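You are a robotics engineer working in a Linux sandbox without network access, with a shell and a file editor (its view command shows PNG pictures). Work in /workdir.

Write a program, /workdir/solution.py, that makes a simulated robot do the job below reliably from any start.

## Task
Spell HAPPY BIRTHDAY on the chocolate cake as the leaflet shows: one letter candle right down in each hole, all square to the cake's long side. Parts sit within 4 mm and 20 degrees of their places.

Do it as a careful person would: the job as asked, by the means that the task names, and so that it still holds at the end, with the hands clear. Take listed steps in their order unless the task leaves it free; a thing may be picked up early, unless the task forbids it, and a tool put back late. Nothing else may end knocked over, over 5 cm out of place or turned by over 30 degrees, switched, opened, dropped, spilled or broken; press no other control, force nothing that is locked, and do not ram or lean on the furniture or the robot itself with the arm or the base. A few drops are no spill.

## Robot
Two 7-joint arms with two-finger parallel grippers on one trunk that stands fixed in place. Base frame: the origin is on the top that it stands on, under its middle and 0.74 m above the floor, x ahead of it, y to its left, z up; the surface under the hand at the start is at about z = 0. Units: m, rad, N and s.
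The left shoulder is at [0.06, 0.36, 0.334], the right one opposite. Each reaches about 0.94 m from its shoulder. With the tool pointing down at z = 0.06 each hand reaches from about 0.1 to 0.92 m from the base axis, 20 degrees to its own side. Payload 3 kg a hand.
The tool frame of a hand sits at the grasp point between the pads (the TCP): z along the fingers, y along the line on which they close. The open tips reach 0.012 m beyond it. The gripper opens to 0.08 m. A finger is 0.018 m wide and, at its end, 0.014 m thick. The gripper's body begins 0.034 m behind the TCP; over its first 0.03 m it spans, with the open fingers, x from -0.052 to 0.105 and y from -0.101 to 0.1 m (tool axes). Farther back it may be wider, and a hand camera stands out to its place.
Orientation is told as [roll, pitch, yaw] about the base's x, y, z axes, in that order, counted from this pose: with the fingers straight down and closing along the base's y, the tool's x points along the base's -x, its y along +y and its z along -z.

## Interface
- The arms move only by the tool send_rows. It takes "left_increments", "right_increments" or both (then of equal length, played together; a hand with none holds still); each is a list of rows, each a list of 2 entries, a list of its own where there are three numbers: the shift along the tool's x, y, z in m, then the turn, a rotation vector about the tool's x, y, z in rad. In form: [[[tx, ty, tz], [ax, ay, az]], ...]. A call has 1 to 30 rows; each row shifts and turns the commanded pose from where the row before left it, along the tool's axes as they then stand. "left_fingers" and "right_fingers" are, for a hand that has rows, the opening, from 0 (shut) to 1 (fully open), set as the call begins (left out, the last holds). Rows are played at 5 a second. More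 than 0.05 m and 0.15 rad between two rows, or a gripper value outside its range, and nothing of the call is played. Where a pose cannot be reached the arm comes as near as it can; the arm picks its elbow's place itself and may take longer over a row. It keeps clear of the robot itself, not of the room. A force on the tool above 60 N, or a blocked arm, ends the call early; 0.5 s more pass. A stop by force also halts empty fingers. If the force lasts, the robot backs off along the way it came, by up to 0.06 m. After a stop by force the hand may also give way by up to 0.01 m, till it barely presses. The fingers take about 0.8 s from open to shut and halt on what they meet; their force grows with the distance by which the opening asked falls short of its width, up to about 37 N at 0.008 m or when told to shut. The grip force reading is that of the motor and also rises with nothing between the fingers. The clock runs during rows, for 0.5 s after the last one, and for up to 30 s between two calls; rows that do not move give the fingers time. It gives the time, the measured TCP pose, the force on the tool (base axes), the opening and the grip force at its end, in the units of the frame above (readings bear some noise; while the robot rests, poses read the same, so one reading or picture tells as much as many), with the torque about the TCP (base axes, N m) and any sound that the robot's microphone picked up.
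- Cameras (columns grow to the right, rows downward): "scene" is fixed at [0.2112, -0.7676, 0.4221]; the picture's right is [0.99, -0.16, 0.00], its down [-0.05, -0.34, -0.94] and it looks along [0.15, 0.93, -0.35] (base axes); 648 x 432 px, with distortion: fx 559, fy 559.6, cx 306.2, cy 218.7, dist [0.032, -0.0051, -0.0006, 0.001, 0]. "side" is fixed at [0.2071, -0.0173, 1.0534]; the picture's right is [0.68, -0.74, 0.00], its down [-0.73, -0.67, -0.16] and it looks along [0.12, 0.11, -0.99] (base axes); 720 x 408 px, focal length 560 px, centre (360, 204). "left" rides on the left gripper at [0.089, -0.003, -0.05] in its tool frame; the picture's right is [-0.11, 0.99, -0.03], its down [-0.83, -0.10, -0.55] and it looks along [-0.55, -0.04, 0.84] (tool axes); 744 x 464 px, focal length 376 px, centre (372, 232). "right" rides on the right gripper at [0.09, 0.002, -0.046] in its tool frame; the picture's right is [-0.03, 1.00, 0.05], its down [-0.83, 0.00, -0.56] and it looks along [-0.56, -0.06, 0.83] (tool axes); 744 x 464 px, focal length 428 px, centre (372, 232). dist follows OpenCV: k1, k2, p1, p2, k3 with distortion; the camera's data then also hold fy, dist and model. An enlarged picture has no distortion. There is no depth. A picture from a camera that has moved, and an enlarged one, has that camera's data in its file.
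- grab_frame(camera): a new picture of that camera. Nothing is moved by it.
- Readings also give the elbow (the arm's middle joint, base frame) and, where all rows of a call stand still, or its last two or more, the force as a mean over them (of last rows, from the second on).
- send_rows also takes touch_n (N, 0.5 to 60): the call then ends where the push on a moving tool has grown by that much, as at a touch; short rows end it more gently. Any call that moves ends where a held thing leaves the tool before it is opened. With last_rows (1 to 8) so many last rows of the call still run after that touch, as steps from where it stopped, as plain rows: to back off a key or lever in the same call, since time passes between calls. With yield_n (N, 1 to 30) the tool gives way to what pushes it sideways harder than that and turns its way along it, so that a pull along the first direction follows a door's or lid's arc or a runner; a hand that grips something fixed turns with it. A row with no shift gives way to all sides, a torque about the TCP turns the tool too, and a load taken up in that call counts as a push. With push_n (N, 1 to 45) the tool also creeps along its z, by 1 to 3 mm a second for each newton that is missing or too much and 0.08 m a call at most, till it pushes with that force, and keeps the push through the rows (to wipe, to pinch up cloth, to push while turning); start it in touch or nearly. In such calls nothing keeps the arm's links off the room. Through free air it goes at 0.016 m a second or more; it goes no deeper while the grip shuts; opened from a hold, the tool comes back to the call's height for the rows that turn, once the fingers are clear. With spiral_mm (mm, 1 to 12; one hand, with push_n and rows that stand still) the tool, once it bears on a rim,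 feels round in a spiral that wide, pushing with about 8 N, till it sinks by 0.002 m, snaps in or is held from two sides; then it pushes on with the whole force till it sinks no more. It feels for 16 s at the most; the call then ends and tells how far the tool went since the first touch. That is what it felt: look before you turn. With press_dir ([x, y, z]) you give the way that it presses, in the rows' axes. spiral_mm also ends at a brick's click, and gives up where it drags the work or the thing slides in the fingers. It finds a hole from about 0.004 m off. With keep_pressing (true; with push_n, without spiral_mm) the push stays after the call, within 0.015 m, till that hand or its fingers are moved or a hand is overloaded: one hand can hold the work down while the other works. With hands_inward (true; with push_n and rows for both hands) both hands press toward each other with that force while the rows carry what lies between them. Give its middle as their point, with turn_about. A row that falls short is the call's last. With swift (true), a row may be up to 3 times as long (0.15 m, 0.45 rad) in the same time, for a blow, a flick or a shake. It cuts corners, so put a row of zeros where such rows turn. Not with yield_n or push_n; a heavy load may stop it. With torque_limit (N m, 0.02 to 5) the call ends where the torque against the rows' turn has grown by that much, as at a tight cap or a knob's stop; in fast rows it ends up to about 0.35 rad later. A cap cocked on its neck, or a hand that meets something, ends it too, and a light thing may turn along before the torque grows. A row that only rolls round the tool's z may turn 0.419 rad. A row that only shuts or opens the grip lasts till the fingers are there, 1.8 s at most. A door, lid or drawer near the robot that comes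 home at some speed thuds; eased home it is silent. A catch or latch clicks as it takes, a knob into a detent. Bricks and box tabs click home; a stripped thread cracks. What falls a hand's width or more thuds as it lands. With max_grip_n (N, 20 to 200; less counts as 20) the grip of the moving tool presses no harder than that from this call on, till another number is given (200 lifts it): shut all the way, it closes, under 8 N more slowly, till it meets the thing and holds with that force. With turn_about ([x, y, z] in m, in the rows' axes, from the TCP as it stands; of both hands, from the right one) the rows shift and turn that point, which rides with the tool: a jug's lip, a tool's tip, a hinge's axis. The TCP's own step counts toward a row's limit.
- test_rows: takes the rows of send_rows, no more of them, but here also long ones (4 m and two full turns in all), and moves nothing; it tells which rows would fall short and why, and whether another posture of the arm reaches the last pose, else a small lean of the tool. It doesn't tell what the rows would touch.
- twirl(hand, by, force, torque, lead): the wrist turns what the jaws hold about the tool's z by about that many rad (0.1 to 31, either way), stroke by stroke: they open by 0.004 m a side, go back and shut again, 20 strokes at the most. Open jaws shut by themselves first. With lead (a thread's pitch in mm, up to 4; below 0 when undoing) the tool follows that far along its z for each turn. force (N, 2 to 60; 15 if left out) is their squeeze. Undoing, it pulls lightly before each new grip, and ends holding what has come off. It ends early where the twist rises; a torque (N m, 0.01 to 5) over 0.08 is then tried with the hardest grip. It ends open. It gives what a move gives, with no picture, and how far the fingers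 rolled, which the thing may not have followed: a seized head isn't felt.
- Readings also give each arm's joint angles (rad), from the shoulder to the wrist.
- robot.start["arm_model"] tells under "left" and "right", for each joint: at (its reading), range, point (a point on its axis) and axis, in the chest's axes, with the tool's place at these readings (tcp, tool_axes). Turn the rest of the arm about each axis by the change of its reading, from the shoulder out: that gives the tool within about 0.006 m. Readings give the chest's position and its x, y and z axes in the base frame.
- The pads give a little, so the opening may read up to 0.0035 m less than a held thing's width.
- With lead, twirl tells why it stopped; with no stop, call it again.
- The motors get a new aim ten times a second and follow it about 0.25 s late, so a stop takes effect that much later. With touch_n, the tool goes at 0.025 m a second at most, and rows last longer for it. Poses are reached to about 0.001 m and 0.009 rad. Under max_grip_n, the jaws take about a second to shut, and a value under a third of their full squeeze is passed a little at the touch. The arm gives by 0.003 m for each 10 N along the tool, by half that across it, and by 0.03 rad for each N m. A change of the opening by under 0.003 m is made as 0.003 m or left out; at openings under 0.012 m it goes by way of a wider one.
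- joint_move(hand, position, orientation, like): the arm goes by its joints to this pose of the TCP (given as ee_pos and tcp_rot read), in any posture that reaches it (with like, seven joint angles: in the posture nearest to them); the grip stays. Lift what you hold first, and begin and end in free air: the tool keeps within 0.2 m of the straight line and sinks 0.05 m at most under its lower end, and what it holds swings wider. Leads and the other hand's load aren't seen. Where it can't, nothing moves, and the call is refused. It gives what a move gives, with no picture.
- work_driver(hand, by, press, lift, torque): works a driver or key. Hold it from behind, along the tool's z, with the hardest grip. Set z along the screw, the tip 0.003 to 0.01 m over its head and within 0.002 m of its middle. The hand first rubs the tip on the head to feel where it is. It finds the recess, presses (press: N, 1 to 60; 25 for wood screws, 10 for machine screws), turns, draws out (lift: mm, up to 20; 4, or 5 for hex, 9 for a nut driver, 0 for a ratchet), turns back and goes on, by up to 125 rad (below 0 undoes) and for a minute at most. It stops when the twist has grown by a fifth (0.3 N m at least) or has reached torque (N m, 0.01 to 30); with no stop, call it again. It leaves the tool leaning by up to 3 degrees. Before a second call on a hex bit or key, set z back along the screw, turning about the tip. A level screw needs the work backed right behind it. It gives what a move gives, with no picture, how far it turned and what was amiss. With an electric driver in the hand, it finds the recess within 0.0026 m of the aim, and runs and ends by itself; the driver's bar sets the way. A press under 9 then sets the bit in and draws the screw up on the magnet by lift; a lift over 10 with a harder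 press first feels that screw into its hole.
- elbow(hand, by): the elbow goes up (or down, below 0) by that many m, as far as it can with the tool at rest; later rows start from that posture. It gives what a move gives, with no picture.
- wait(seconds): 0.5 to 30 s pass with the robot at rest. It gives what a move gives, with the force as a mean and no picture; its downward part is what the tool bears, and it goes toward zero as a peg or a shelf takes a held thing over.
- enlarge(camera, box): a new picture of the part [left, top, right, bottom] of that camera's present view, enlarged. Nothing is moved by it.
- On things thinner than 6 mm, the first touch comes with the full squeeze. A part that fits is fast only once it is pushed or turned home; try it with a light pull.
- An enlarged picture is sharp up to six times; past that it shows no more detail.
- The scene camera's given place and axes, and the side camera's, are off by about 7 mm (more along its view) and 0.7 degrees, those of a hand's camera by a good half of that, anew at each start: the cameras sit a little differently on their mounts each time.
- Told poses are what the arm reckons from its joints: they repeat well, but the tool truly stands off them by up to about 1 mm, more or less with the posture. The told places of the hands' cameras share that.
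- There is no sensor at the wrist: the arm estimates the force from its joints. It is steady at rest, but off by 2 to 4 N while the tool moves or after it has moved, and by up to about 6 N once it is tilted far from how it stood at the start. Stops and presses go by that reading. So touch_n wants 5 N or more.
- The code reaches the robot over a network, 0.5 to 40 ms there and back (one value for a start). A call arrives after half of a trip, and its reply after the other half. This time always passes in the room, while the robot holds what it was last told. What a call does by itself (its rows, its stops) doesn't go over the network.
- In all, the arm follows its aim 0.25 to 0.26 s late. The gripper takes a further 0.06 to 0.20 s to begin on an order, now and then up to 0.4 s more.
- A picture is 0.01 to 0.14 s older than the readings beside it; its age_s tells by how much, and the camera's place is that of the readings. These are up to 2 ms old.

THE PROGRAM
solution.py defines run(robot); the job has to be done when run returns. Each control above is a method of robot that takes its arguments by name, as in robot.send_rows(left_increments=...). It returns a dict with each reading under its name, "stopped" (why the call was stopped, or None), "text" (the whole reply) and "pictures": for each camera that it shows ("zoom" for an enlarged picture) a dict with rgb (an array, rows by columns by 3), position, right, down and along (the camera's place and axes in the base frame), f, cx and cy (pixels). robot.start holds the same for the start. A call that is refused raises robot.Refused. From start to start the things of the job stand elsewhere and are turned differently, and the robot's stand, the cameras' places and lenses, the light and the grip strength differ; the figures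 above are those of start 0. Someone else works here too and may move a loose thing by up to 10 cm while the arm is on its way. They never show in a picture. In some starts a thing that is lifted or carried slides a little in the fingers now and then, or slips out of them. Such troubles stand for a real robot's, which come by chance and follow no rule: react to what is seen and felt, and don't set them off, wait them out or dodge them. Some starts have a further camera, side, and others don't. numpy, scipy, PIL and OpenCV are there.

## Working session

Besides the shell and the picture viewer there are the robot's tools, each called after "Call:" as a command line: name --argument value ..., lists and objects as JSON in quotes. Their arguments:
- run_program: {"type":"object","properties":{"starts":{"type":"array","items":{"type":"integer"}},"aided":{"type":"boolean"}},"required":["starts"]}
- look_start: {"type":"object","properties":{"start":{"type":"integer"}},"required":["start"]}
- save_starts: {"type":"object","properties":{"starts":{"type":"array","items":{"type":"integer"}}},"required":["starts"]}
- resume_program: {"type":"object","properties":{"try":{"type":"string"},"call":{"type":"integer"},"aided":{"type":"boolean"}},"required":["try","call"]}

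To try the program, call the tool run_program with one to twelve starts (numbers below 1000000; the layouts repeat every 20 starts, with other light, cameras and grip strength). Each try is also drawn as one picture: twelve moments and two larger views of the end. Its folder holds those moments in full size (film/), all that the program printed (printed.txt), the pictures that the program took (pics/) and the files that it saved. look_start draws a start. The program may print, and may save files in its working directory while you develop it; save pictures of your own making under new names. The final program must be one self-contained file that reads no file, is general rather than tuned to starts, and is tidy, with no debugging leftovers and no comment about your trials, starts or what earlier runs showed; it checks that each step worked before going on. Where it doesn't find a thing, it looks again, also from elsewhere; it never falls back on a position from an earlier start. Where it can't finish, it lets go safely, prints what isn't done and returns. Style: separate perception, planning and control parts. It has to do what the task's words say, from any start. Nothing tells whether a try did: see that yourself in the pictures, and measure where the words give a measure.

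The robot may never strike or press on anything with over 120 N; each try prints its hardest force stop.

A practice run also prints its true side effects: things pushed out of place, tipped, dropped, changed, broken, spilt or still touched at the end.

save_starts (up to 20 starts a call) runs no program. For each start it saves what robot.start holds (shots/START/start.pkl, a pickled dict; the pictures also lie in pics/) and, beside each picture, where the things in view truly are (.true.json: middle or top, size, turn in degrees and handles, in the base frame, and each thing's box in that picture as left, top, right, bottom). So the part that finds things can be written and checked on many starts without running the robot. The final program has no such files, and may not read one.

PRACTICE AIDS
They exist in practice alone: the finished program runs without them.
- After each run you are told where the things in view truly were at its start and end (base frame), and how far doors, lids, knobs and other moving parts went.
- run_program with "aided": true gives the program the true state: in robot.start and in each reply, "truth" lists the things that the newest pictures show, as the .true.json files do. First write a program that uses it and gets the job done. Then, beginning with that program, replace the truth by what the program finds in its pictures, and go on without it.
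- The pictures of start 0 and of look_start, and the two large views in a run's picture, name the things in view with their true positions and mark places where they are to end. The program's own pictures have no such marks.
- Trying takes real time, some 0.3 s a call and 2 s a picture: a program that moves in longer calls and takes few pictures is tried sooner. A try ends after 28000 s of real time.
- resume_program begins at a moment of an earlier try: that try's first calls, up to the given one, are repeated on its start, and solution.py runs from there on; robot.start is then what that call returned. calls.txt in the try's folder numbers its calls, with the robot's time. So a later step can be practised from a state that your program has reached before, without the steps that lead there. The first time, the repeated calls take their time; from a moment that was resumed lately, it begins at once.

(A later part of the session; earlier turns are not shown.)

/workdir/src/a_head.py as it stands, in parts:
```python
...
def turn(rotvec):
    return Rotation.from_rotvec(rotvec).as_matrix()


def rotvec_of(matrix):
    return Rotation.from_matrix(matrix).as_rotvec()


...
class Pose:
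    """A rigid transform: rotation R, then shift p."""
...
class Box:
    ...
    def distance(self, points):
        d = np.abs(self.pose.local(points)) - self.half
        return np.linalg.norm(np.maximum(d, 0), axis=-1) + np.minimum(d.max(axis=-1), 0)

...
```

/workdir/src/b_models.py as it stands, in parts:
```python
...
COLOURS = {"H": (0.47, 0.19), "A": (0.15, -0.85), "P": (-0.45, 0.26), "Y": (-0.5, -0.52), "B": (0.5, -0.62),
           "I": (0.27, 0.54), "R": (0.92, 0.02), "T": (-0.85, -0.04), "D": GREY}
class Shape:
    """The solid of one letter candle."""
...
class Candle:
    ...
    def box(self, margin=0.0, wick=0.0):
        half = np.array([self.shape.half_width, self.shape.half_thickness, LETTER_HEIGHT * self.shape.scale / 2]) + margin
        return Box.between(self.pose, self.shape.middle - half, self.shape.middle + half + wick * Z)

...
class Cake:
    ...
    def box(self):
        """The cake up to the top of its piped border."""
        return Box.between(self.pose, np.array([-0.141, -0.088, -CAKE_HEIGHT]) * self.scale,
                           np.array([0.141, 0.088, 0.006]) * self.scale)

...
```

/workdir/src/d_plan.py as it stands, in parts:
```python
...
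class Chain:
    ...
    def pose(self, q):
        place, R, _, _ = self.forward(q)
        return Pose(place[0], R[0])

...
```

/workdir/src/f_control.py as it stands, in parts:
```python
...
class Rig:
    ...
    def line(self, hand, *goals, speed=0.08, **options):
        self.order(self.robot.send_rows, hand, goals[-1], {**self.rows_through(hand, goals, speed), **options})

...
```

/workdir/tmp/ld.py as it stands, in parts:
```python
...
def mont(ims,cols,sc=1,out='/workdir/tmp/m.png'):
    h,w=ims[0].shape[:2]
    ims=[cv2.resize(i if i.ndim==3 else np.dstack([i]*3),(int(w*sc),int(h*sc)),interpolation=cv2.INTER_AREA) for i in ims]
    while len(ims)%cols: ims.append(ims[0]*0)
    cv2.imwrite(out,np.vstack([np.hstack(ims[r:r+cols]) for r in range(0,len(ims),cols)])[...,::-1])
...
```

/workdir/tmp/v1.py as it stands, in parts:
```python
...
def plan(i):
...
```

```bash
cd /workdir && cat tmp/v1.py; ls tmp/*.py | tr '\n' ' '; cat src/d_plan.py
```

```text
exec(open('/workdir/tmp/ld.py').read()); srcall()
def truescene(i):
    T=things(i); c=[t for t in T if 'cake' in t['name']][0]; s=c['size'][0]/0.2962
    z0=c['foot_top_z'][0]; sc=Scene(Cake(Pose([*c['centre'][:2],z0+CAKE_HEIGHT*s],turn(Z*np.radians(c['yaw']))),s))
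    l=[t for t in T if 'leaflet' in t['name']][0]; R=turn(Z*np.radians(l['yaw']))@turn(X*np.radians(60))
    sc.leaflet=Box(Pose(np.array(l['centre'])+0.012*R[:,2]*[1,1,0],R),np.array([0.218,0.158,0.011]))
    for t in T:
        if 'letter' in t['name']:
            sh=Shape(t['name'][7].upper(),s); sc.off_cake.append(Candle(sh,Pose(np.array(t['centre'])-sh.length/2*Z,turn(Z*np.radians(t['yaw']))),np.array(COLOURS[sh.letter])))
    for sg in (1,-1):
        P=np.array([k.pose.p[:2] for k in sc.off_cake if k.pose.p[1]*sg>0],np.float32); m,sz,a=cv2.minAreaRect(P)
        sc.stands.append(Box(Pose([*m,z0+0.013*s],turn(Z*np.radians(a))),np.array([0.105,0.105,0.013])*s))
    return sc
def plan(i):
    rig=Rig(FakeRobot(i)); eyes=Eyes(rig); sc=truescene(i); P=Planner(rig,eyes,sc); rig.reading=dict(rig.reading)
    for h in HANDS: rig.reading[h+'_joint angles']=REST
    t0=time.time(); out='%2d(%d) '%(i,len(sc.off_cake))
    out+=''.join(str(len(P.views_around(HANDS,st.pose.p+0.03*Z,3,((58,0.3),(58,0.4),(45,0.5))))) for st in sc.stands)
    hole=0
    while hole<13:
        P.tried.clear()
        try: ld=P.picking(hole)
        except Setback: out+=' !!'+GREETING[hole]; hole+=1; continue
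        sc.remove(ld.candle); pl=P.placing(ld,hole,ld.source.posture); tilt=round(np.degrees(angle_between(ld.held.R[:,2],-Z)))
        out+=' %s%s%s%s%s:%.0f'%(GREETING[hole],ld.hand[0],'(%d)'%round(np.degrees(ld.spin)) if ld.spin else 'E'*int(ld.width>0.012),tilt or '','' if pl.own_view else 'b',ld.source.cost+pl.cost)
        ld.candle.pose=pl.seat; sc.on_cake[pl.hole]=ld.candle
        if pl.hole==hole: sc.done.add(hole); hole+=1
        else: out+='>%d'%pl.hole
    return out+' %.0fs'%(time.time()-t0)
if __name__=='__main__':
    from multiprocessing import Pool
    with Pool(2) as p:
        for r in p.imap(plan,list(map(int,sys.argv[1:])) or range(20)): print(r,flush=True)
tmp/base.py tmp/c1.py tmp/c2.py tmp/c3.py tmp/c4.py tmp/c5.py tmp/cal1.py tmp/cal2.py tmp/col.py tmp/dev1.py tmp/devtail.py tmp/e1.py tmp/e2.py tmp/e3.py tmp/e4.py tmp/e5.py tmp/e6.py tmp/e7.py tmp/ed.py tmp/f1.py tmp/f2.py tmp/f3.py tmp/f4.py tmp/f5.py tmp/f6.py tmp/f7.py tmp/f8.py tmp/feas.py tmp/feas2.py tmp/feas3.py tmp/head0.py tmp/job1.py tmp/job2.py tmp/job3.py tmp/job4.py tmp/job5.py tmp/job6.py tmp/job7.py tmp/job8.py tmp/kin0.py tmp/ld.py tmp/mont.py tmp/q.py tmp/q1.py tmp/rect.py tmp/sp.py tmp/st.py tmp/t1.py tmp/t2.py tmp/t3.py tmp/t4.py tmp/t5.py tmp/t6.py tmp/t7.py tmp/tab.py tmp/u1.py tmp/u2.py tmp/u3.py tmp/u4.py tmp/u5.py tmp/u6.py tmp/u7.py tmp/u8.py tmp/u9.py tmp/v1.py tmp/v2.py tmp/v3.py tmp/v4.py tmp/v5.py tmp/w1.py tmp/w2.py tmp/x1.py tmp/x2.py tmp/x3.py tmp/x4.py tmp/x5.py tmp/x6.py # ======================================================================================
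# Planning: postures and paths
# ======================================================================================

REST = np.array([0.15, -0.7, 0, 2.0, 0, 1.5, 0])    # raised, above the arm's own side of the table


def hand_spheres(opening, mount):
    """Spheres (x, y, z, radius) in the tool frame that cover the fingers, the gripper and its camera."""
    balls = []
    for side in (-1, 1):
        balls += [(0, side * (opening / 2 + 0.007), 0.003, 0.009), (0, side * (opening / 2 + 0.014), -0.018, 0.013)]
        balls += [(x, side * 0.091, -0.045, 0.012) for x in (-0.01, 0.01)]
    balls += [(0, y, -0.058, 0.025) for y in np.linspace(-0.078, 0.078, 7)]
    balls += [(0, y, -0.088, 0.031) for y in np.linspace(-0.074, 0.074, 5)]
    balls += [(0, 0, -0.135, 0.048), (0, -0.06, -0.135, 0.032)]
    balls += [(-0.04, 0, -0.066, 0.024), (0.06, 0, -0.085, 0.02), (*mount([0, 0, -0.016]), 0.026)]
    return np.array(balls)


class Chain:
    """Kinematics and bulk of one arm, for many postures at once."""

    def __init__(self, model, chest):
        self.at = np.array(model["at"])
        self.low, self.high = np.array(model["range"]).T
        self.points = chest(model["point"])
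        self.axes = unit(np.array(model["axis"]) @ chest.R.T)
        self.tool = chest @ Pose(model["tcp"], Rotation.from_matrix(np.transpose(model["tool_axes"])).as_matrix())
        self.skew = np.array([np.cross(np.eye(3), axis) for axis in self.axes])
        self.shoulder = self.points[0]
        self.column = np.array([(*self.shoulder[:2], z, r) for z, r in
                                ((0.02, 0.078), (0.07, 0.07), (0.12, 0.062), (0.16, 0.06), (0.2, 0.064), (0.25, 0.072))])

    def forward(self, q):
        """Tool places, tool axes, joint points and joint axes."""
        delta = np.atleast_2d(q) - self.at
        R, shift = np.tile(np.eye(3), (len(delta), 1, 1)), np.zeros((len(delta), 3))
        points, axes = [], []
        for point, axis, skew, angle in zip(self.points, self.axes, self.skew, delta.T[..., None, None]):
            points.append(R @ point + shift)
            axes.append(R @ axis)
            R = R @ (np.eye(3) + np.sin(angle) * skew + (1 - np.cos(angle)) * (skew @ skew))
            shift = points[-1] - R @ point
        return R @ self.tool.p + shift, R @ self.tool.R, np.stack(points, 1), np.stack(axes, 1)

    def pose(self, q):
        place, R, _, _ = self.forward(q)
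        return Pose(place[0], R[0])

    def inverse(self, goal, seeds, rounds=50, margin=0.03):
        """The posture that each seed leads to, and whether it reaches the goal."""
        low, high = self.low + margin, self.high - margin
        q = np.clip(np.atleast_2d(seeds), low, high)
        for _ in range(rounds):
            place, R, points, axes = self.forward(q)
            error = np.c_[goal.p - place, 0.3 * rotvec_of(goal.R @ R.transpose(0, 2, 1))]
            if np.abs(error).max() < 2e-5:
                break
            J = np.concatenate([np.cross(axes, place[:, None] - points), 0.3 * axes], 2)
            for _ in range(2):
                step = (J @ np.linalg.solve(J.transpose(0, 2, 1) @ J + 1e-4 * np.eye(6), error[..., None]))[..., 0]
                J = J * ~(((q <= low) & (step < 0)) | ((q >= high) & (step > 0)))[..., None]
            step *= np.minimum(1, 0.4 / np.abs(step).max(1, keepdims=True).clip(1e-9))
            q = np.clip(q + step, low, high)
        return q, np.linalg.norm(error, axis=1) < 3e-4

    def solutions(self, goal, samples=150):
        """All postures that reach the goal, sampled over the last joint's range."""
        place, R, points, axes = (part[0] for part in self.forward(np.zeros(7)))
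        shoulder, elbow, wrist, flange = points[[0, 3, 4, 6]]
        sign = np.sign(axes[0, 2])
        q7 = np.tile(np.linspace(self.low[6], self.high[6], samples), 2)
        whole, unrolled = goal @ Pose(place, R).inv(), turn(-q7[:, None] * axes[6])
        link6 = whole.R @ unrolled
        reach = shoulder - whole(flange + unrolled @ (wrist - flange))
        upper, fore = np.linalg.norm(shoulder - elbow), np.linalg.norm(wrist - elbow)
        bend = (upper ** 2 + fore ** 2 - np.sum(reach ** 2, 1)) / (2 * upper * fore)
        q4 = 2 * np.pi - angle_between(shoulder - elbow, wrist - elbow) - np.arccos(bend.clip(-1, 1))
        a = np.einsum("nij,ni->nj", link6, reach)
        b = elbow - wrist + turn(-q4[:, None] * Y) @ (shoulder - elbow)
        pitch = b[:, 2] / np.hypot(a[:, 0], a[:, 2])
        q6 = np.repeat([1, -1], samples) * np.arccos(pitch.clip(-1, 1)) - np.arctan2(a[:, 0], a[:, 2])
        c = np.einsum("nij,nj->ni", turn(q6[:, None] * Y), a)
        q5 = np.arctan2(b[:, 1], b[:, 0]) - np.arctan2(c[:, 1], c[:, 0])
        link3 = link6 @ turn(-q6[:, None] * Y) @ turn(-q5[:, None] * Z) @ turn(-q4[:, None] * Y)
        q1, q2 = np.arctan2(link3[:, 1, 2], link3[:, 0, 2]), np.arccos(link3[:, 2, 2].clip(-1, 1))
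        q3 = np.arctan2(link3[:, 2, 1], -link3[:, 2, 0])
        q = np.c_[sign * q1, q2, sign * q3, q4, sign * q5, q6, q7][(np.abs(bend) < 1) & (np.abs(pitch) < 1)]
        q = np.vstack([q, q * [1, -1, 1, 1, 1, 1, 1] + [np.pi, 0, np.pi, 0, 0, 0, 0]])
        q = (q - self.low) % (2 * np.pi) + self.low
        return q[self.slack(q).min(axis=1, initial=np.inf) > 0.03]

    def slack(self, q):
        return np.minimum(q - self.low, self.high - q)

    def spheres(self, q, tool_balls):
        """Spheres of the upper arm, the forearm with the wrist, and the hand: each (postures, n, 4)."""
        place, R, points, axes = self.forward(q)
        shoulder, upper, elbow, wrist = (points[:, j] for j in (0, 2, 3, 4))
        fore = wrist + axes[:, 4] * np.sum((elbow - wrist) * axes[:, 4], 1, keepdims=True)
        knuckle = place + R[:, :, 2] * np.sum((wrist - place) * R[:, :, 2], 1, keepdims=True)

        def pack(balls):
            return np.stack([np.c_[centre, np.full(len(centre), radius)] for centre, radius in balls], 1)

        upper_arm = [(shoulder + k * 0.065 * axes[:, 1], 0.065) for k in (-1, 0, 1)]
        upper_arm += [(shoulder + t * (upper - shoulder), 0.064) for t in (0.25, 0.5, 0.75)]
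        upper_arm += [(elbow + k * 0.05 * axes[:, 3], 0.065) for k in (-1, 1)]
        forearm = [(fore + t * (wrist - fore), 0.06) for t in (0.25, 0.42, 0.6, 0.8, 1)]
        forearm += [(fore + t * (wrist - fore) + k * 0.075 * axes[:, 5], 0.048) for t in (0.75, 1) for k in (-1, 1)]
        forearm += [(knuckle + t * R[:, :, 2], 0.05) for t in (-0.04, 0, 0.05)]
        centres = place[:, None] + tool_balls[:, :3] @ R.transpose(0, 2, 1)
        radii = np.broadcast_to(tool_balls[:, 3:], (*centres.shape[:2], 1))
        return pack(upper_arm), pack(forearm), np.concatenate([centres, radii], 2)


def sphere_gap(a, b):
    """The least gap between two sets of spheres, for each posture."""
    a, b = a[..., :, None, :], b[..., None, :, :]
    return (np.linalg.norm(a[..., :3] - b[..., :3], axis=-1) - a[..., 3] - b[..., 3]).min(axis=(-1, -2))


class Space:
    """Where one arm is free to go, among the room's boxes and with the other arm at rest."""

    LINK_MARGIN = 0.012
    ARM_MARGIN = 0.032      # the robot keeps this far from itself

    def __init__(self, chain, tool_balls, boxes, other_arm):
        self.chain, self.tool_balls, self.boxes, self.other_arm = chain, tool_balls, boxes, other_arm
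        self.column_margins = np.outer(np.where((tool_balls[:, 2] > -0.03) | (tool_balls[:, 0] > 0.05), 28, 33), [0, 0, 0, MM])
        self.random = np.random.default_rng()

    def hand_clearance(self, pose):
        balls = np.c_[pose(self.tool_balls[:, :3]), self.tool_balls[:, 3]]
        gaps = [(box.distance(balls[:, :3]) - balls[:, 3]).min() for box in self.boxes]
        return min(*gaps, sphere_gap(balls + self.column_margins, self.chain.column),
                   sphere_gap(balls, self.other_arm) - self.ARM_MARGIN)

    def gaps(self, q):
        """The clearance to each obstacle, for each posture."""
        upper_arm, forearm, hand = self.chain.spheres(q, self.tool_balls)
        links = np.concatenate([upper_arm[:, 3:], forearm], 1) + [0, 0, 0, self.LINK_MARGIN]
        balls = np.concatenate([links, hand], 1)
        gaps = [(box.distance(balls[..., :3]) - balls[..., 3]).min(1) for box in self.boxes]
        wrist = forearm[:, [4, -3, -2, -1]] + [0, 0, 0, self.LINK_MARGIN]
        gaps += [sphere_gap(np.concatenate([wrist, hand + self.column_margins], 1), self.chain.column),
                 sphere_gap(np.concatenate([wrist, hand], 1), upper_arm[:, :6]),
                 sphere_gap(hand, forearm[:, :3]), sphere_gap(balls, self.other_arm) - self.ARM_MARGIN]
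        return np.array(gaps)

    def clearance(self, q):
        return self.gaps(q).min(axis=0)

    def strain(self, q, gaps):
        """How awkward each posture is: near joint limits, things or the robot itself, with a low or straight elbow, or twisted."""
        tight = 50 * np.maximum(0, 0.025 - gaps.min(0)) + 120 * np.maximum(0, 0.02 - gaps[len(self.boxes):].min(0))
        limits = (np.maximum(0, 1 - self.chain.slack(q) / [0.4, 0.4, 0.4, 0.2, 0.4, 0.4, 0.4]) ** 2).sum(1)
        twist = np.maximum(0, np.abs(np.c_[q[:, 0] + q[:, 2], q[:, 2], q[:, 4]]) - [1.6, 1.8, 1.5]) @ [3, 1, 1]
        elbow_height = self.chain.forward(q)[2][:, 3, 2]
        return tight + 4 * limits + twist + 4 * np.maximum(0, 0.56 - elbow_height) + 6 * np.maximum(0, 1.1 - q[:, 3])

    def posture(self, poses, near, least=0.002):
        """The best posture at the last pose among those that can follow all the poses: (cost, posture)."""
        q = self.chain.solutions(poses[0])
        cost = np.zeros(len(q))
        for pose in poses:
            if len(q):
                moved, reached = self.chain.inverse(pose, q, rounds=12)
                gaps = self.gaps(moved)
                good = reached & (np.abs(moved - q).max(1) < 0.6) & (gaps.min(0) > least)
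                q, cost = moved[good], np.maximum(cost, self.strain(moved, gaps))[good]
        if not len(q):
            return np.inf, None
        cost += 0.12 * np.linalg.norm(q - near, axis=1) + 0.1 * (np.abs(q[:, 2]) + np.abs(q[:, 4]))
        return cost.min(), q[cost.argmin()]

    def is_free(self, a, b, least):
        """Whether the straight way in joint space is clear; near its ends it may be as tight as they are."""
        steps = int(np.abs(b - a).max() / 0.04) + 3
        gaps = self.gaps(np.linspace(a, b, steps))
        ramp = np.arange(steps) * 0.001 - 0.003
        return bool((gaps >= np.minimum(least, np.minimum(gaps[:, :1] + ramp, gaps[:, -1:] + ramp[::-1]))).all())

    def path(self, start, goal, least=0.012):
        """Postures that lead from start to goal, or None."""
        if self.is_free(start, goal, least):
            return [start, goal]
        nodes = [start, goal, REST]
        for t, rise in product((0, 0.25, 0.5, 0.75, 1), (0.05, 0.1, 0.2)):
            q = start + t * (goal - start)
            nodes.append(self.chain.inverse(self.chain.pose(q).shifted(rise * Z), q)[0][0])
        for count, spread, blend in ((0, 0, 1), (60, 0.2, 0.5), (60, 0.4, 0.5), (150, 0.35, 0.05), (100, 0.7, 0.2)):
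            extra = self.random.dirichlet([blend] * 3, count) @ nodes[:3] + self.random.normal(0, spread, (count, 7))
            others = np.vstack([nodes[2:], np.clip(extra, self.chain.low + 0.1, self.chain.high - 0.1)])
            route = self.shortest_route(np.vstack([start, goal, others[self.clearance(others) > least]]), least)
            if route:
                return route
        return None

    def shortest_route(self, nodes, least):
        """Searches from node 0 to node 1, checking only the legs that a shortest route uses."""
        length = np.linalg.norm((nodes[:, None] - nodes) * [1, 1, 1, 1, 0.5, 0.7, 0.3], axis=2) + 0.1
        checked = set()
        for _ in range(120):
            _, before = dijkstra(length, indices=0, return_predecessors=True)
            if before[1] < 0:
                return None
            route = [1]
            while route[0]:
                route.insert(0, before[route[0]])
            for a, b in zip(route, route[1:]):
                if (a, b) not in checked and not self.is_free(nodes[a], nodes[b], least):
                    length[a, b] = length[b, a] = 0
                    break
                checked.add((a, b))
            else:
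                return list(nodes[route])
        return None
```

```bash
cd /workdir && cat src/e_choose.py
```

```text
# ======================================================================================
# Planning: views, grips and transfers
# ======================================================================================

TRUNK = Box.between(Pose(), [-0.3, -0.04, 0], [0.1, 0.04, 1.2])
IDLE_OPENING = 0.026
FREE_HEIGHT = 0.125                                 # of the tool above the cake, where a move by the joints may begin
LIFT = 0.04                                         # draws a spike well out of its hole
RELEASE_HEIGHT = 0.003                              # above the hole's bottom, so as not to press on the cake
MEETING_POINT = (0.32, 0, 0.33)                     # where one hand passes a candle to the other
HOVER_HEIGHT, HOVER_OFFSET = 0.011, 0.023           # of the spike's tip, above the icing and beside its row

# Grips as (drawback, heading, tilt), in degrees. At headings 0 and 180 the pads meet the letter's faces; from the
# oblique ones the closing fingers first spin the candle in its hole.
FACES, EDGES = (0, 180), (90, 270)
FACE_GRIPS = [(drawback, heading, tilt) for drawback, tilt in ((0, 0), (0.4, 12), (0.8, 24), (1.6, 36)) for heading in FACES]
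OBLIQUE_GRIPS = [(1 + (spin / 22) ** 2 + abs(tilt) / 30, heading + spin, tilt)
                 for spin, heading, tilt in product((-45, -38, -25, 25, 38, 45), FACES, (0, -15, 15))]
EDGE_GRIPS = [(2.5 + abs(tilt) / 50, heading, tilt) for tilt in (0, -12, -24, -30, -34, 24, 36, 48, 57, 60, 63) for heading in EDGES]
FALLEN_GRIPS = [(4 + abs(abs(tilt) - 90) / 30, heading, tilt) for tilt in (90, -90, 105, -75, 120, -60, 135, -45)
                for heading in FACES + EDGES]
FRAIL_EDGES = "AITY"                                # the round end of a stroke can wedge in the pads' groove, and crack
# Of the grasp point under the letter's top. The pads must lie on a bar of the T and the I: a bare stem wedges in their groove.
GRIP_DEPTH = {**dict.fromkeys(STROKES, 14 * MM), "T": 9 * MM, "I": 18 * MM}


@dataclass
class Descent:
    """The posture in free air from which the tool can go down a given way."""

    cost: float
    posture: np.ndarray = None


@dataclass
class Load:
    """A candle in a hand: its pose in the tool frame, its width between the pads, and the way to where it was."""

    hand: str
    candle: Candle
    held: Pose
    width: float
    spin: float = 0.0           # by this much the closing fingers turn the candle in its hole
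    source: Descent = None

    @property
    def opening(self):
        return self.width + (0.024 if self.spin else 0.016 if self.candle.upright else 0.01)

    @property
    def by_spike(self):
        return self.width < 2 * self.candle.shape.half_thickness

    @property
    def grasp(self):
        """The tool's pose where it takes the candle."""
        return self.tool_for(straightened(self.candle) @ Pose(R=turn(self.spin * Z)))

    def tool_for(self, pose):
        return pose @ self.held.inv()


@dataclass
class Placing:
    """How a load gets into a hole. Hover and seat are poses of the candle."""

    cost: float
    hole: int = None
    posture: np.ndarray = None
    hover: Pose = None
    seat: Pose = None
    own_view: bool = False      # whether the holding hand's camera sees the hovering spike and the ring


def straightened(candle):
    """The pose of a standing candle once the fingers have set it upright in its hole."""
    if not candle.upright:
        return candle.pose
    pivot = 0.012 * Z
    return Pose(candle.pose(pivot) - pivot, swing(candle.pose.R[:, 2], Z) @ candle.pose.R)


def grip_on(candle, hand, heading, tilt):
    """The load that a grip gives. The tilt leans the hand about the pads' axis, and raises its camera."""
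    spin = 0 if heading in EDGES else (heading + 90) % 180 - 90
    shape, R = candle.shape, turn(np.radians(heading - spin) * Z) @ TOOL_DOWN @ turn(np.radians(tilt) * Y)
    if heading not in EDGES:
        point = (shape.length - GRIP_DEPTH[shape.letter]) * Z
        return Load(hand, candle, Pose(point, R).inv(), 2 * shape.half_thickness, np.radians(spin))
    widest = shape.corners[shape.corners[:, 0] > shape.corners[:, 0].max() - 0.4 * MM, 2].max()
    point = min(widest, shape.length - max(10, 18 * np.cos(np.radians(tilt))) * MM) * Z
    standoff = (7 * MM + 4.5 * MM * (candle.upright and tilt < 0) * (X + Y)) * R[:, 2]
    return Load(hand, candle, Pose(point - standoff, R).inv(), 2 * shape.half_width)


def grip_on_spike(candle, hand):
    """The load that a lying candle gives when it is taken from above by its spike, its letter away from the camera."""
    along = unit(candle.pose.R[:, 2] * (X + Y))
    tool = Pose(candle.pose(13 * MM * Z) + 7.5 * MM * Z, np.c_[-along, np.cross(Z, along), -Z])
    return Load(hand, candle, tool.inv() @ candle.pose, 2 * SPIKE_RADIUS * candle.shape.scale)


def off_the_ground(load, scene):
    """The grip on a lying candle, raised as far as the fingertips need."""
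    tool = load.tool_for(load.candle.pose)
    tips = tool(list(product((-9 * MM, 9 * MM), (-load.opening / 2, load.opening / 2), [12 * MM])))
    rise = np.clip((scene.ground(tips) - tips)[:, 2].max() + 0.8 * MM, 0, 8 * MM)
    return replace(load, held=tool.shifted(rise * Z).inv() @ load.candle.pose)


def grips_on(candle, hand, scene):
    """(drawback, heading, load) for each way in which the hand could take the candle."""
    grips = [(drawback + 8 * (heading in EDGES and candle.letter in FRAIL_EDGES), heading, grip_on(candle, hand, heading, tilt))
             for drawback, heading, tilt in (FACE_GRIPS + OBLIQUE_GRIPS + EDGE_GRIPS if candle.upright else FALLEN_GRIPS)]
    if candle.upright:
        return grips
    level = [grip for grip in grips if abs(grip[2].tool_for(candle.pose).R[2, 1]) < 0.4]
    return [(drawback, heading, off_the_ground(load, scene)) for drawback, heading, load in [(0, None, grip_on_spike(candle, hand))] + level]


class Planner:
    """Chooses views, grips and ways from the robot's state and the scene. It moves nothing."""

    def __init__(self, rig, eyes, scene):
        self.rig, self.eyes, self.scene = rig, eyes, scene
        self.tried = Counter()      # choices that were made before cost more, so that a new attempt differs

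    # ----- free space

    def walls(self):
        """Bounds that the arms keep within: one wall stands behind the leaflet, and one left of the stands."""
        left = max((stand.pose.p[1] + stand.half.max() + 0.12 for stand in self.scene.stands), default=0)
        walls = [Box.between(Pose(), [x, max(left, y), -1], [2, 2, 2]) for x, y in ((-1, 0.51), (0.3, 0.45))]
        leaflet = self.scene.leaflet
        if not leaflet:
            return walls + [Box.between(Pose(), [0.6, -2, -1], [2, 2, 2])]
        top = Pose(leaflet.pose(leaflet.half[1] * Y), swing(X, leaflet.pose.R[:, 2] * [-1, -1, 0]))
        return walls + [Box.between(top @ Pose(R=turn(angle * Z)), [0, -2, -1], [2, 2, 2]) for angle in (-0.14, 0.14)]

    def obstacles(self, without):
        scene, room = self.scene, [TRUNK] + self.walls() + self.eyes.fixed_cameras
        if not scene.leaflet:
            return room + [Box.between(Pose(), [0.2, -1, -1], [1, 1, 0.29])]
        table = Box.between(Pose(), [-1, -1, -1], [1, 1, scene.cake.table_height])
        skimming = without and not without.upright      # down at a lying candle, the gripper's body just clears the standing ones
        give = 2.5 * MM * min(self.tried["cramped"], 2) * bool(without)
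        return room + [table] + scene.supports() + scene.things(without, -4 * MM if skimming else 4 * MM, give)

    def arm_spheres(self, hand, postures):
        chain = self.rig.chain[hand]
        parts = chain.spheres(postures, hand_spheres(IDLE_OPENING, self.eyes.mount(hand)))
        return np.vstack([chain.column] + [part.reshape(-1, 4) for part in parts])

    def space(self, hand, opening=IDLE_OPENING, without=None, other_postures=REST):
        return Space(self.rig.chain[hand], hand_spheres(opening, self.eyes.mount(hand)), self.obstacles(without),
                     self.arm_spheres(OTHER[hand], other_postures))

    def low_zone(self):
        """Up to here a candle on the cake could reach, wherever the cake is."""
        top = self.scene.cake.pose.p[2] if self.scene.cake else WORK_CENTRE[2]
        return Box.between(Pose(), [-1, -1, -1], [1, 1, top + 0.05])

    def route(self, hand, posture, load):
        space = self.space(hand, self.rig.width(hand), other_postures=self.rig.joints(OTHER[hand]))
        space.boxes.append(self.low_zone())
        if load and load.hand == hand:
            balls = np.c_[load.held(np.outer([-0.006, 0.015, 0.046], Z)), [0.008, 0.01, 0.018]]
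            space = Space(space.chain, np.vstack([space.tool_balls, balls]), space.boxes, space.other_arm)
        return space.path(self.rig.joints(hand), posture)

    def ways_up(self, hand):
        """Ways from the tool's pose into free air, the best first; none if it is there."""
        aim = self.rig.aim[hand]
        rise = (self.scene.cake.pose.p[2] + FREE_HEIGHT if self.scene.leaflet else 0.36) - aim.p[2]
        return [[aim.shifted(min(LIFT, share * rise) * Z), aim.shifted(share * rise * Z + ahead * X)]
                for share, ahead in ((1, 0), (1, 0.03), (0.7, 0), (0.45, 0), (0.25, 0)) if rise > 0.01]

    # ----- views

    def view_pose(self, hand, target, azimuth, elevation, distance):
        """The tool's pose when its camera looks at the target from this direction (in degrees)."""
        back, down = (direction(np.radians(azimuth), np.radians(elevation + extra)) for extra in (0, 90))
        return Pose(target + distance * back, np.c_[np.cross(back, down), down, -back]) @ self.eyes.mount(hand).inv()

    def view_posture(self, space, hand, pose):
        if space.hand_clearance(pose) < 0.02:
            return np.inf, None
        return space.posture([pose], self.rig.joints(hand), least=0.015)

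    def overviews(self, hand, attempt):
        """Postures high above the table, from which the hand's half of it and the leaflet show."""
        side, space, sway = SIDE[hand], self.space(hand), (0, 12, -12)[attempt % 3]
        views = (([0.35, side * 0.22, 0.03], 0, 80), ([0.5, side * 0.03, 0.08], 30, 52), ([0.48, side * 0.03, 0.08], 8, 56))
        found = [self.view_posture(space, hand, self.view_pose(hand, np.array(target), 180 - side * aside + sway, elevation, 0.46))
                 for target, aside, elevation in views]
        return [posture for _, posture in found if posture is not None]

    def views_around(self, hands, target, count, stations, attempt=0):
        """(hand, posture) for views of the target from directions far apart. A station is (elevation, distance)."""
        options = []
        for hand in hands:
            space = self.space(hand)
            for azimuth in np.arange(0, 360, 30) + 10 * attempt:
                for rank, station in enumerate(stations):
                    pose = self.view_pose(hand, target, azimuth, *station)
                    eye = pose(self.eyes.mount(hand).p)
                    if self.scene.leaflet.hides(eye, target + 15 * RING_RIM).any():
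                        continue
                    cost, posture = self.view_posture(space, hand, pose)
                    if cost < 2.5:
                        options.append((cost + 0.3 * rank, np.radians(azimuth), hand, posture))
                        break

        def drawback(chosen):
            alike = [1.5 * np.cos(2 * (a[1] - b[1])) + np.cos(a[1] - b[1]) + 0.3 * (a[2] != b[2]) for a, b in combinations(chosen, 2)]
            return sum(option[0] for option in chosen) + sum(alike)

        chosen = min(combinations(options, min(count, len(options))), key=drawback)
        return sorted((option[2:] for option in chosen), key=lambda view: (view[0], view[1][6]))

    def watching(self, load, placing, pictures=()):
        """The cost of the free hand's best view of the hovering spike and its hole, and the posture for it.

        The view should cross that of the holding hand and those of the given pictures.
        """
        holder, hand, cake = load.hand, OTHER[load.hand], self.scene.cake
        hover, seated, ring = load.tool_for(placing.hover), load.tool_for(placing.seat), cake.holes[placing.hole]
        postures = [self.rig.chain[holder].inverse(pose, placing.posture)[0][0] for pose in (hover, seated, seated.shifted(0.09 * Z))]
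        space = self.space(hand, other_postures=np.array([placing.posture] + postures))
        things = self.scene.things(load.candle)
        covers = things + hand_boxes(hover, load.width, self.eyes.mount(holder)) + [replace(load.candle, pose=placing.hover).box()]
        spike = placing.hover(np.outer([-4, 2, 8, 14, 20], MM * Z))
        eyes = [picture.camera.p for picture in pictures] or [hover(self.eyes.mount(holder).p)] * placing.own_view
        taken = unit((np.reshape(eyes, (-1, 3)) - ring) * [1, 1, 0])
        options = []
        for azimuth, elevation, distance in product(range(0, 360, 12), (22, 30, 38, 46, 54), (0.26, 0.33, 0.42, 0.52)):
            eye = spike[2] + distance * direction(*np.radians([azimuth, elevation]))
            behind = eye + (spike - eye) * (eye[2] - ring[2]) / (eye[2] - spike[:, 2:])
            if np.linalg.norm(behind - ring, axis=1).min() > 9 * MM:
                alike = np.sum(np.abs(taken @ direction(np.radians(azimuth), 0)) ** 3)
                options.append((1.5 * np.mean(~cake.is_plain(behind)) + 2 * alike + 3 * (distance - 0.26) + abs(elevation - 36) / 30
                                + self.tried[hand, azimuth // 36], eye, behind, (azimuth, elevation, distance)))
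        best = (np.inf, None)
        for drawback, eye, behind, view in sorted(options, key=first):
            if drawback + 0.4 > best[0]:
                break
            if not hidden(eye, np.vstack([spike, ring + RING_RIM]), covers).any():
                cost, posture = self.view_posture(space, hand, self.view_pose(hand, spike[2], *view))
                best = min(best, (drawback + cost + 1.5 * hidden(eye, behind, things).mean(), posture), key=first)
        return best

    def watch_posture(self, load, placing, pictures):
        """The best of those views to which the free arm has a clear way."""
        hand = OTHER[load.hand]
        for _ in range(4):
            posture = self.watching(load, placing, pictures)[1]
            if posture is None:
                break
            x, y, _ = self.rig.chain[hand].pose(posture)(self.eyes.mount(hand).p) - placing.hover.p
            way = self.route(hand, posture, load)
            self.tried[hand, round(np.degrees(np.arctan2(y, x))) % 360 // 36] += 1 if way else 10
            if way:
                return posture
        raise Setback("the free hand has no view of the spike")

    # ----- transfers

    def descent(self, space, way, rises, near):
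        """The way leads from the lowest pose to the foot of a rise into free air, the first one that can be had."""
        if min(space.hand_clearance(pose) for pose in way) > 0.002:
            for rank, (height, ahead) in enumerate(product(rises, (0, 0.03))):
                upward = [way[-1].shifted(share * (height * Z + ahead * X)) for share in (0.5, 1)]
                cost, posture = space.posture(way + upward, near)
                if posture is not None:
                    return Descent(cost + rank / 2, posture)
        return Descent(np.inf)

    def hovering(self, load, hole, seat):
        """Where the spike can hang beside its hole, over plain icing, and whether its own hand's camera sees both."""
        cake, ring = self.scene.cake, HOLES[hole] * self.scene.cake.scale
        poses = [Pose(cake.pose(ring + [aside * MM, -np.sign(ring[1]) * HOVER_OFFSET, HOVER_HEIGHT]), seat.R)
                 for aside in (0, 20, -20, 40, -40, 55, -55) if abs(ring[0] + aside * MM) < 0.108 * cake.scale]
        poses = np.roll(poses, -self.tried["hovering"])
        for pose in poses:
            covers = self.scene.things(load.candle) + [replace(load.candle, pose=pose).box()]
            view = self.eyes.preview(load.hand, load.tool_for(pose), load.width)
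            if view.camera.p[2] > pose.p[2] + 0.04 and view.sees(np.vstack([cake.pose(ring) + RING_RIM, pose(9 * MM * Z)]), covers).all():
                return pose, True
        return poses[0], False

    def insertion(self, load, hole, heading, near):
        """How the load gets into this hole, turned by the heading (in degrees) from square."""
        seat = self.scene.cake.seat(hole) @ Pose(R=turn(np.radians(heading) * Z))
        space = self.space(load.hand, load.opening, load.candle)
        release = seat.shifted(RELEASE_HEIGHT * Z)
        if space.hand_clearance(load.tool_for(release)) < 0.002:
            return Placing(np.inf)
        hover, own_view = self.hovering(load, hole, seat)
        descent = self.descent(space, [load.tool_for(pose) for pose in (release, seat.shifted(0.035 * Z), hover)], (0.07, 0.055), near)
        return Placing(descent.cost + 1.5 * (not own_view), hole, descent.posture, hover, seat, own_view)

    def parking(self, load, hole, near):
        """How the load gets into a spare hole, from which it can be taken again with a better grip."""
        scene, letter = self.scene, load.candle.letter
        spare = [other for other in scene.empty_holes if GREETING[other] != letter]
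        options = [self.insertion(load, other, heading, near)
                   for other in spare[::-2][:3] or [hole] for heading in range(0, 360, 30 if spare else 10)]
        for placing in sorted(options, key=lambda option: option.cost):
            if np.isfinite(placing.cost):
                parked = replace(load.candle, pose=placing.seat)
                if any(np.isfinite(self.approach(grip_on(parked, hand, heading, 0), load.candle).cost)
                       for hand, heading in product(HANDS, FACES)):
                    return replace(placing, cost=placing.cost + 3)
        return Placing(np.inf)

    def placing(self, load, hole, near, limit=np.inf):
        """How the load gets into its hole or, with a grip that doesn't allow for that, into a spare one."""
        options = [self.insertion(load, hole, 0, near)]
        if load.candle.letter in SYMMETRIC:
            reverse = self.insertion(load, hole, 180, near)
            options.append(replace(reverse, cost=reverse.cost + 2.5))
        if limit > 3 and not any(np.isfinite(option.cost) for option in options):
            options = [self.parking(load, hole, near)]
        options = [replace(option, cost=option.cost + self.watching(load, option)[0] / 2) for option in options if option.cost < limit]
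        return min(options, key=lambda option: option.cost, default=Placing(np.inf))

    def planting(self, load, hole):
        """The placing for the next attempt with a candle that is in the hand."""
        for _ in range(5):
            placing = self.placing(load, hole, self.rig.joints(load.hand))
            self.tried["hovering"] += 1
            if np.isfinite(placing.cost):
                return placing
        raise Setback(f"the {load.hand} arm can't reach a hole with the {load.candle.letter}")

    def approach(self, load, without):
        """The descent to a candle that is to be taken."""
        way = [load.grasp.shifted(height * Z) for height in (0 if load.candle.upright else 2.3 * MM, LIFT)]
        rise = self.scene.cake.pose.p[2] + FREE_HEIGHT - way[1].p[2]
        return self.descent(self.space(load.hand, load.opening, without), way, (rise, rise - 0.04), REST)

    def candidates(self, hole):
        """The candles with this hole's letter. One that is parked, fallen or close to an arm's base goes first."""
        scene = self.scene
        parked = [candle for other, candle in scene.on_cake.items() if other not in scene.done]
        pressing = [candle for candle in scene.off_cake if not candle.upright
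                    or any(np.linalg.norm((candle.middle - chain.shoulder)[:2]) < 0.2 for chain in self.rig.chain.values())]
        return [[candle for candle in group if candle.letter == GREETING[hole]] for group in (parked, pressing, scene.off_cake)]

    def picking(self, hole):
        """Which candle which hand should take for this hole, and how."""
        for candles in self.candidates(hole):
            options = []
            for candle, hand in product(candles, HANDS):
                for drawback, heading, load in grips_on(candle, hand, self.scene):
                    key = (*np.round(candle.middle[:2] / 0.03), hand, heading)
                    options.append((drawback + 2 * self.tried[key], key, load))
            best = (np.inf, None, None)
            for drawback, key, load in sorted(options, key=first):
                if drawback + 1.5 > best[0]:
                    break
                load.source = self.approach(load, load.candle)
                cost = drawback + load.source.cost
                if cost + 0.7 < best[0]:
                    if load.candle.upright:
                        cost += self.placing(load, hole, load.source.posture, best[0] - cost - 0.4).cost
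                    best = min(best, (cost, key, load), key=first)
            if best[2]:
                self.tried[best[1]] += 1
                return best[2]
        self.tried["cramped"] += 1
        raise Surprise(f"no {GREETING[hole]} was found within reach")

    # ----- fallen candles

    def laying(self, load):
        """The load with a roomy place on a stand or the table as its source, where a lying candle can be taken by its spike."""
        scene, foot, options = self.scene, Pose(self.scene.ground(load.candle.middle)), []
        for place, heading in product(scene.ground(WORK_CENTRE + shift_grid((0.1, 0.5, 0), 0.05)), range(0, 360, 45)):
            laid = replace(load.candle, pose=Pose(place, turn(np.radians(heading) * Z)) @ foot.inv() @ load.candle.pose)
            ends = [laid.pose.p, laid.middle]
            room = min(box.distance(ends).min() for box in scene.things() + [scene.cake.box()])
            if room > 0.025 and np.ptp(scene.ground(around(ends, 0.025))[:, 2]) < MM:
                options.append((0.05 * abs(place[1]) - min(room, 0.08), laid))
        for _, laid in sorted(options, key=first):
            source = self.approach(replace(load, candle=laid), laid)
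            if source.cost < 6 and (laid.upright or any(self.approach(grip_on_spike(laid, hand), laid).cost < 3 for hand in HANDS)):
                return replace(load, candle=laid, source=source)
        raise Setback(f"there is no room to lay the {load.candle.letter} down")

    def handover(self, load, hole):
        """How a candle that is held by its spike gets into the other hand: the postures of giver and taker, and the new load."""
        taker, stood = OTHER[load.hand], replace(load.candle, pose=Pose(self.scene.ground(load.candle.middle)))
        along, across = unit([0, SIDE[taker], 1]), unit([0, SIDE[taker], -1])
        tool = Pose(MEETING_POINT, np.c_[-along, np.cross(along, across), across])
        offering = self.space(load.hand, load.width).posture([tool], REST)[1]
        best = (np.inf,)
        for drawback, heading, taken in grips_on(stood, taker, self.scene):
            if offering is not None and heading in FACES:
                space, meeting = self.space(taker, other_postures=offering), taken.tool_for(tool @ load.held)
                cost, waiting = space.posture([meeting.shifted(0.06 * along)], REST)
                if drawback + cost < best[0] and space.hand_clearance(meeting) > -space.ARM_MARGIN - 5 * MM:
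                    best = min(best, (drawback + cost + self.placing(taken, hole, waiting).cost, offering, waiting, taken), key=first)
        if not np.isfinite(best[0]):
            raise Setback(f"the {taker} hand can't take the {stood.letter} over")
        return best[1:]
```

```bash
cd /workdir && cat > tmp/v6.py <<'E'
import os; os.environ['OMP_NUM_THREADS']=os.environ['OPENBLAS_NUM_THREADS']='1'
s=open('/workdir/tmp/v1.py').read().split("if __name__")[0]; exec(s)
_true=truescene
def corners(b): return b.pose(np.array([(u,v,0) for u in np.linspace(-1,1,9) for v in np.linspace(-1,1,9)])*b.half)
def flat(b): return Box(Pose(b.pose.p*[1,1,0],b.pose.R),b.half*[1,1,0]+[0,0,1])
def randscene(seed):
    g=np.random.default_rng(seed)
    while True:
        sc=_true(seed%20); s=sc.cake.scale; z0=sc.cake.table_height
        yaw=g.uniform(-180,180) if g.random()<0.5 else g.uniform(-135,-50)
        sc.cake=Cake(Pose([g.uniform(0.28,0.39),g.uniform(-0.095,0.08),sc.cake.pose.p[2]],turn(Z*np.radians(yaw))),s)
        for k,(sg,xr,yr,ar) in enumerate(((1,(0.26,0.40),(0.19,0.42),(-118,-62)),(-1,(0.245,0.42),(-0.44,-0.245),(-118,-52)))):
            old=[c for c in _true(seed%20).off_cake if c.pose.p[1]*sg>0]
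            fr=Pose([g.uniform(*xr),g.uniform(*yr),z0+0.013*s],turn(Z*np.radians(g.uniform(*ar))))
            sc.stands[k]=Box(fr,np.array([0.09,0.105,0.013])*s)
        slots={0:[('A',1,1),('P',1,0),('B',1,-1),('T',0,1),('Y',0,0),('Y',-1,1),('H',-1,0)],1:[('H',0,1),('P',0,0),('I',1,1),('D',-1,1),('A',-1,0),('R',-1,-1)]}
        L=[l for k in slots for l,_,_ in slots[k]]; mix=seed%2
        if mix: g.shuffle(L)
        tipz=sc.off_cake[0].pose.p[2]; sc.off_cake=[]
        for l,(k,u,v) in zip(L,[(k,u,v) for k in slots for _,u,v in slots[k]]):
            fr=sc.stands[k].pose; p=fr(np.array([0.06*u,0.075*v,0])*s); p[2]=tipz
            sc.off_cake.append(Candle(Shape(l,s),Pose(p,fr.R@turn(Z*np.radians(g.normal(0,12)+180*(mix and g.random()<0.4)))),np.array(COLOURS[l])))
        cb=sc.cake.box(); cb=Box(cb.pose,cb.half+[0.007,0.007,0])
        lf=sc.leaflet.pose(np.array([(u,-1,0) for u in np.linspace(-1,1,15)])*sc.leaflet.half)
        if all(flat(cb).distance(corners(b)).min()>0.005 for b in sc.stands) and all(flat(b).distance(lf).min()>0.0 for b in sc.stands+[cb]) \
           and all(np.linalg.norm(c.pose.p[:2]-[0.06,0.36*sg])>0.113 for c in sc.off_cake for sg in(1,-1)): return sc
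_FR=FakeRobot
class FakeRobot(_FR):
    def __init__(s,i): _FR.__init__(s,i%20)
truescene=randscene
def go(i):
    sc=randscene(i); return 'cake %s %4.0f '%(sc.cake.pose.p[:2].round(2),np.degrees(rotvec_of(sc.cake.pose.R)[2]))+plan(i)
if __name__=='__main__':
    from multiprocessing import Pool
    with Pool(2) as p:
        for r in p.imap(go,eval(sys.argv[1])): print(r,flush=True)
E
timeout 560 python tmp/v6.py 'range(100,124)'
```

```text
cake [ 0.37 -0.01]  -92 100(13) 33 Hr:3 Ar:3 Pr:4 Pr(-25)15:5 Yl12:3 BrE24:5 Ir:3 Rl:5 Tl:3 Hl12:4 Dr:3 Ar12:4 Yr24b:5 66s
cake [0.37 0.01] -104 101(13) 33 Hl12:2 Al12:2 Pl:3 Pl:3 Yr:3 Bl:3 Il12:3 Rl24b:7 Tr12:4 Hr:4 Dl:3 Ar(-25)15:3 Yr12:3 58s
cake [0.28 0.05] -125 102(13) 33 Hl12:2 Al12:2 Pl12:2 Pr:3 Yl12:3 Br:3 Ir(45)15:8 Rl:3 Tl:2 Hr(-38)15:3 !!D Ar:3 Yl:4 36s
cake [0.3  0.01]  165 103(13) 33 HrE12:3 Al:3 Pl:3 Pl12:3 Yr12:3 Br:2 Il:2 RlE24:5>10 Rl:2 Tl:3 Hr:3 Dr:3 Al12:4 Yl:3 53s
cake [ 0.34 -0.06]  170 104(13) 33 Hr:2 Ar:2 Pr:2 Pr:3 Yl12:2 Br:2 Ir:3 Rr12:2 Tl:2 Hr(-25)15:4 Dr:3 Al12:2 Yr:4 43s
cake [0.28 0.03]   57 105(13) 33 Hl:3 Al:3 Pl:3 Pl:5 Yl:2 Br:4 Il:4 Rl12:3 Tl:3 Hl:3 Dl12:3 Al:3 Yl:3 43s
cake [0.28 0.03] -150 106(13) 33 Hr:2 Al:3 Pl:3 Pr:3 Yl12:3 BrE24:4 Ir:3 Rl:3 Tl12:2 Hl12:3 Dr:3 Al12:4 Yr(25)15b:9 53s
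cake [ 0.32 -0.05]  -21 107(13) 33 Hl:2 Ar:2 Pl:2 Pl:3 Yr:3 Br:3 Ir12:3 Rl:3 Tr:3 Hl:4 Dr:2 Al:3 Yl:3 39s
cake [ 0.35 -0.  ]  -56 108(13) 33 Hl:3 Ar:3 Pr:3 Pl12:6 Yr:4 BrE24:3 Ir24:4 Rl(-25)15:3 Tr:2 Hr:4 Dr12:3 Al:3 Yr:4 60s
cake [0.33 0.06] -105 109(13) 33 Hl:3 Al:3 Pl12:2 Pl:3 Yl:3 Br12:3 Il24:4 Rl(-25)15:4 Tl:2 Hr:3 DrE30:7>12 Dr:3 Ar:4 Yr12:4 58s
cake [ 0.36 -0.01]  -91 110(13) 33 Hr:3 Ar:3 Pr:3 Pr:5 Yl12:3 BrE24:5 Ir24:3 Rl:4 Tr12:3 Hl12:4 Dr:2 Ar:3 Yr(25)15:3 66s
cake [ 0.34 -0.05]   21 111(13) 33 Hl12:3 Ar:3 Pr:3 Pl:3 Yr:2 Bl12:4 Ir12:3 Rl:3 Tr12:3 Hr:5 Dl:3 Ar24b:7 Yl:4 56s
cake [ 0.28 -0.01] -119 112(13) 33 Hr:2 Al12:2 Pr:3 Pr:3 Yr:3 Br:3 Ir12:3 Rl12:4 Tl:2 Hr:4 Dr:3 Ar:3 Yl:3 54s
cake [0.3  0.01] -126 113(13) 33 Hr12:2 Ar(38)15b:5 Pl12:2 Pl12:3 Ylb:4 Bl:3 Il24:8 Rl12:3 TlE30:10>12 Tl:3 Hr12:4 DrE36:6>12 Dl:3 Al24b:5 Yr:4 81s
cake [0.33 0.03] -123 114(13) 33 Hr:2 Al:2 Pr:3 Pl:3 Yl12:2 Br:3 Ir:3 Rl:3 Tl:2 Hl12:3 Dr12:2 Ar12:3 Yr:3 46s
cake [0.31 0.03]  -12 115(13) 33 Hl12:2 Al:2 Pr:2 Pr12:3 Yr:2 Br:5 Il12:3 Rl12:2 Tl:2 Hl:2 Dl:3 Al:2 Yl:2 45s
cake [0.36 0.01]  -90 116(13) 33 Hr:4 Ar:3 Pr:3 Pr36b:4 Yl12:3 BrE24:3 Ir:3 RrE34:8>12 Rl:3 Tl:3 Hl24b:5 Dr12:3 Al12:4 Yr12b:5 71s
cake [ 0.35 -0.03] -122 117(13) 33 Hl12:2 Ar:2 Pr:2 Pr:3 Yr:2 Bl(-45)15:5 Ir:2 Rl12:4 Tr:2 Hr:2 Dl:2 Ar12:2 Yl:4 36s
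```

```bash
cd /workdir && cat > tmp/v7.py <<'E'
s=open('/workdir/tmp/v6.py').read().split("if __name__=='__main__'")[0]; exec(s)
def draw(sc,size=520):
    im=np.full((size*3//5+40,size,3),255,np.uint8); k=size/1.2
    px=lambda p:(int(size/2-p[1]*k),int(im.shape[0]-p[0]*k))
    for b in [sc.cake.box()]+sc.stands+[sc.leaflet]:
        cv2.polylines(im,[np.array([px(p) for p in b.pose(np.array([(-1,-1,0),(1,-1,0),(1,1,0),(-1,1,0)])*b.half)])],True,(0,0,0))
    for h in sc.cake.holes: cv2.circle(im,px(h),2,(200,0,0))
    for c in sc.off_cake:
        cv2.line(im,px(c.pose(0.012*X)),px(c.pose(-0.012*X)),(0,0,255),3); cv2.putText(im,c.letter,px(c.pose.p+[0.008,0.008,0]),0,0.4,(0,0,0))
    for sg in(1,-1): cv2.circle(im,px([0.06,0.36*sg]),int(0.07*k),(0,150,0))
    return im
if __name__=='__main__':
    for i in range(20):
        sc=_true(i); print(i,round(min(flat(sc.cake.box()).distance(c.pose.p) for c in sc.off_cake),3),end='; ')
    for i in eval(sys.argv[1]):
        sc=randscene(i); print('\n',i,[(c.letter,round(float(flat(sc.cake.box()).distance(c.pose.p)),3)) for c in sc.off_cake])
    mont([draw(randscene(i)) for i in eval(sys.argv[1])]+[draw(_true(i)) for i in (9,3,10)],2)
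E
python tmp/v7.py '[102]'
```

```text
0 0.07; 1 0.074; 2 0.077; 3 0.083; 4 0.085; 5 0.086; 6 0.086; 7 0.186; 8 0.103; 9 0.071; 10 0.058; 11 0.075; 12 0.069; 13 0.117; 14 0.1; 15 0.064; 16 0.105; 17 0.122; 18 0.088; 19 0.11; 
 102 [('A', 0.165), ('P', 0.114), ('B', 0.065), ('T', 0.209), ('Y', 0.159), ('Y', 0.254), ('H', 0.207), ('H', 0.315), ('P', 0.254), ('I', 0.35), ('D', 0.289), ('A', 0.22), ('R', 0.157)]
```

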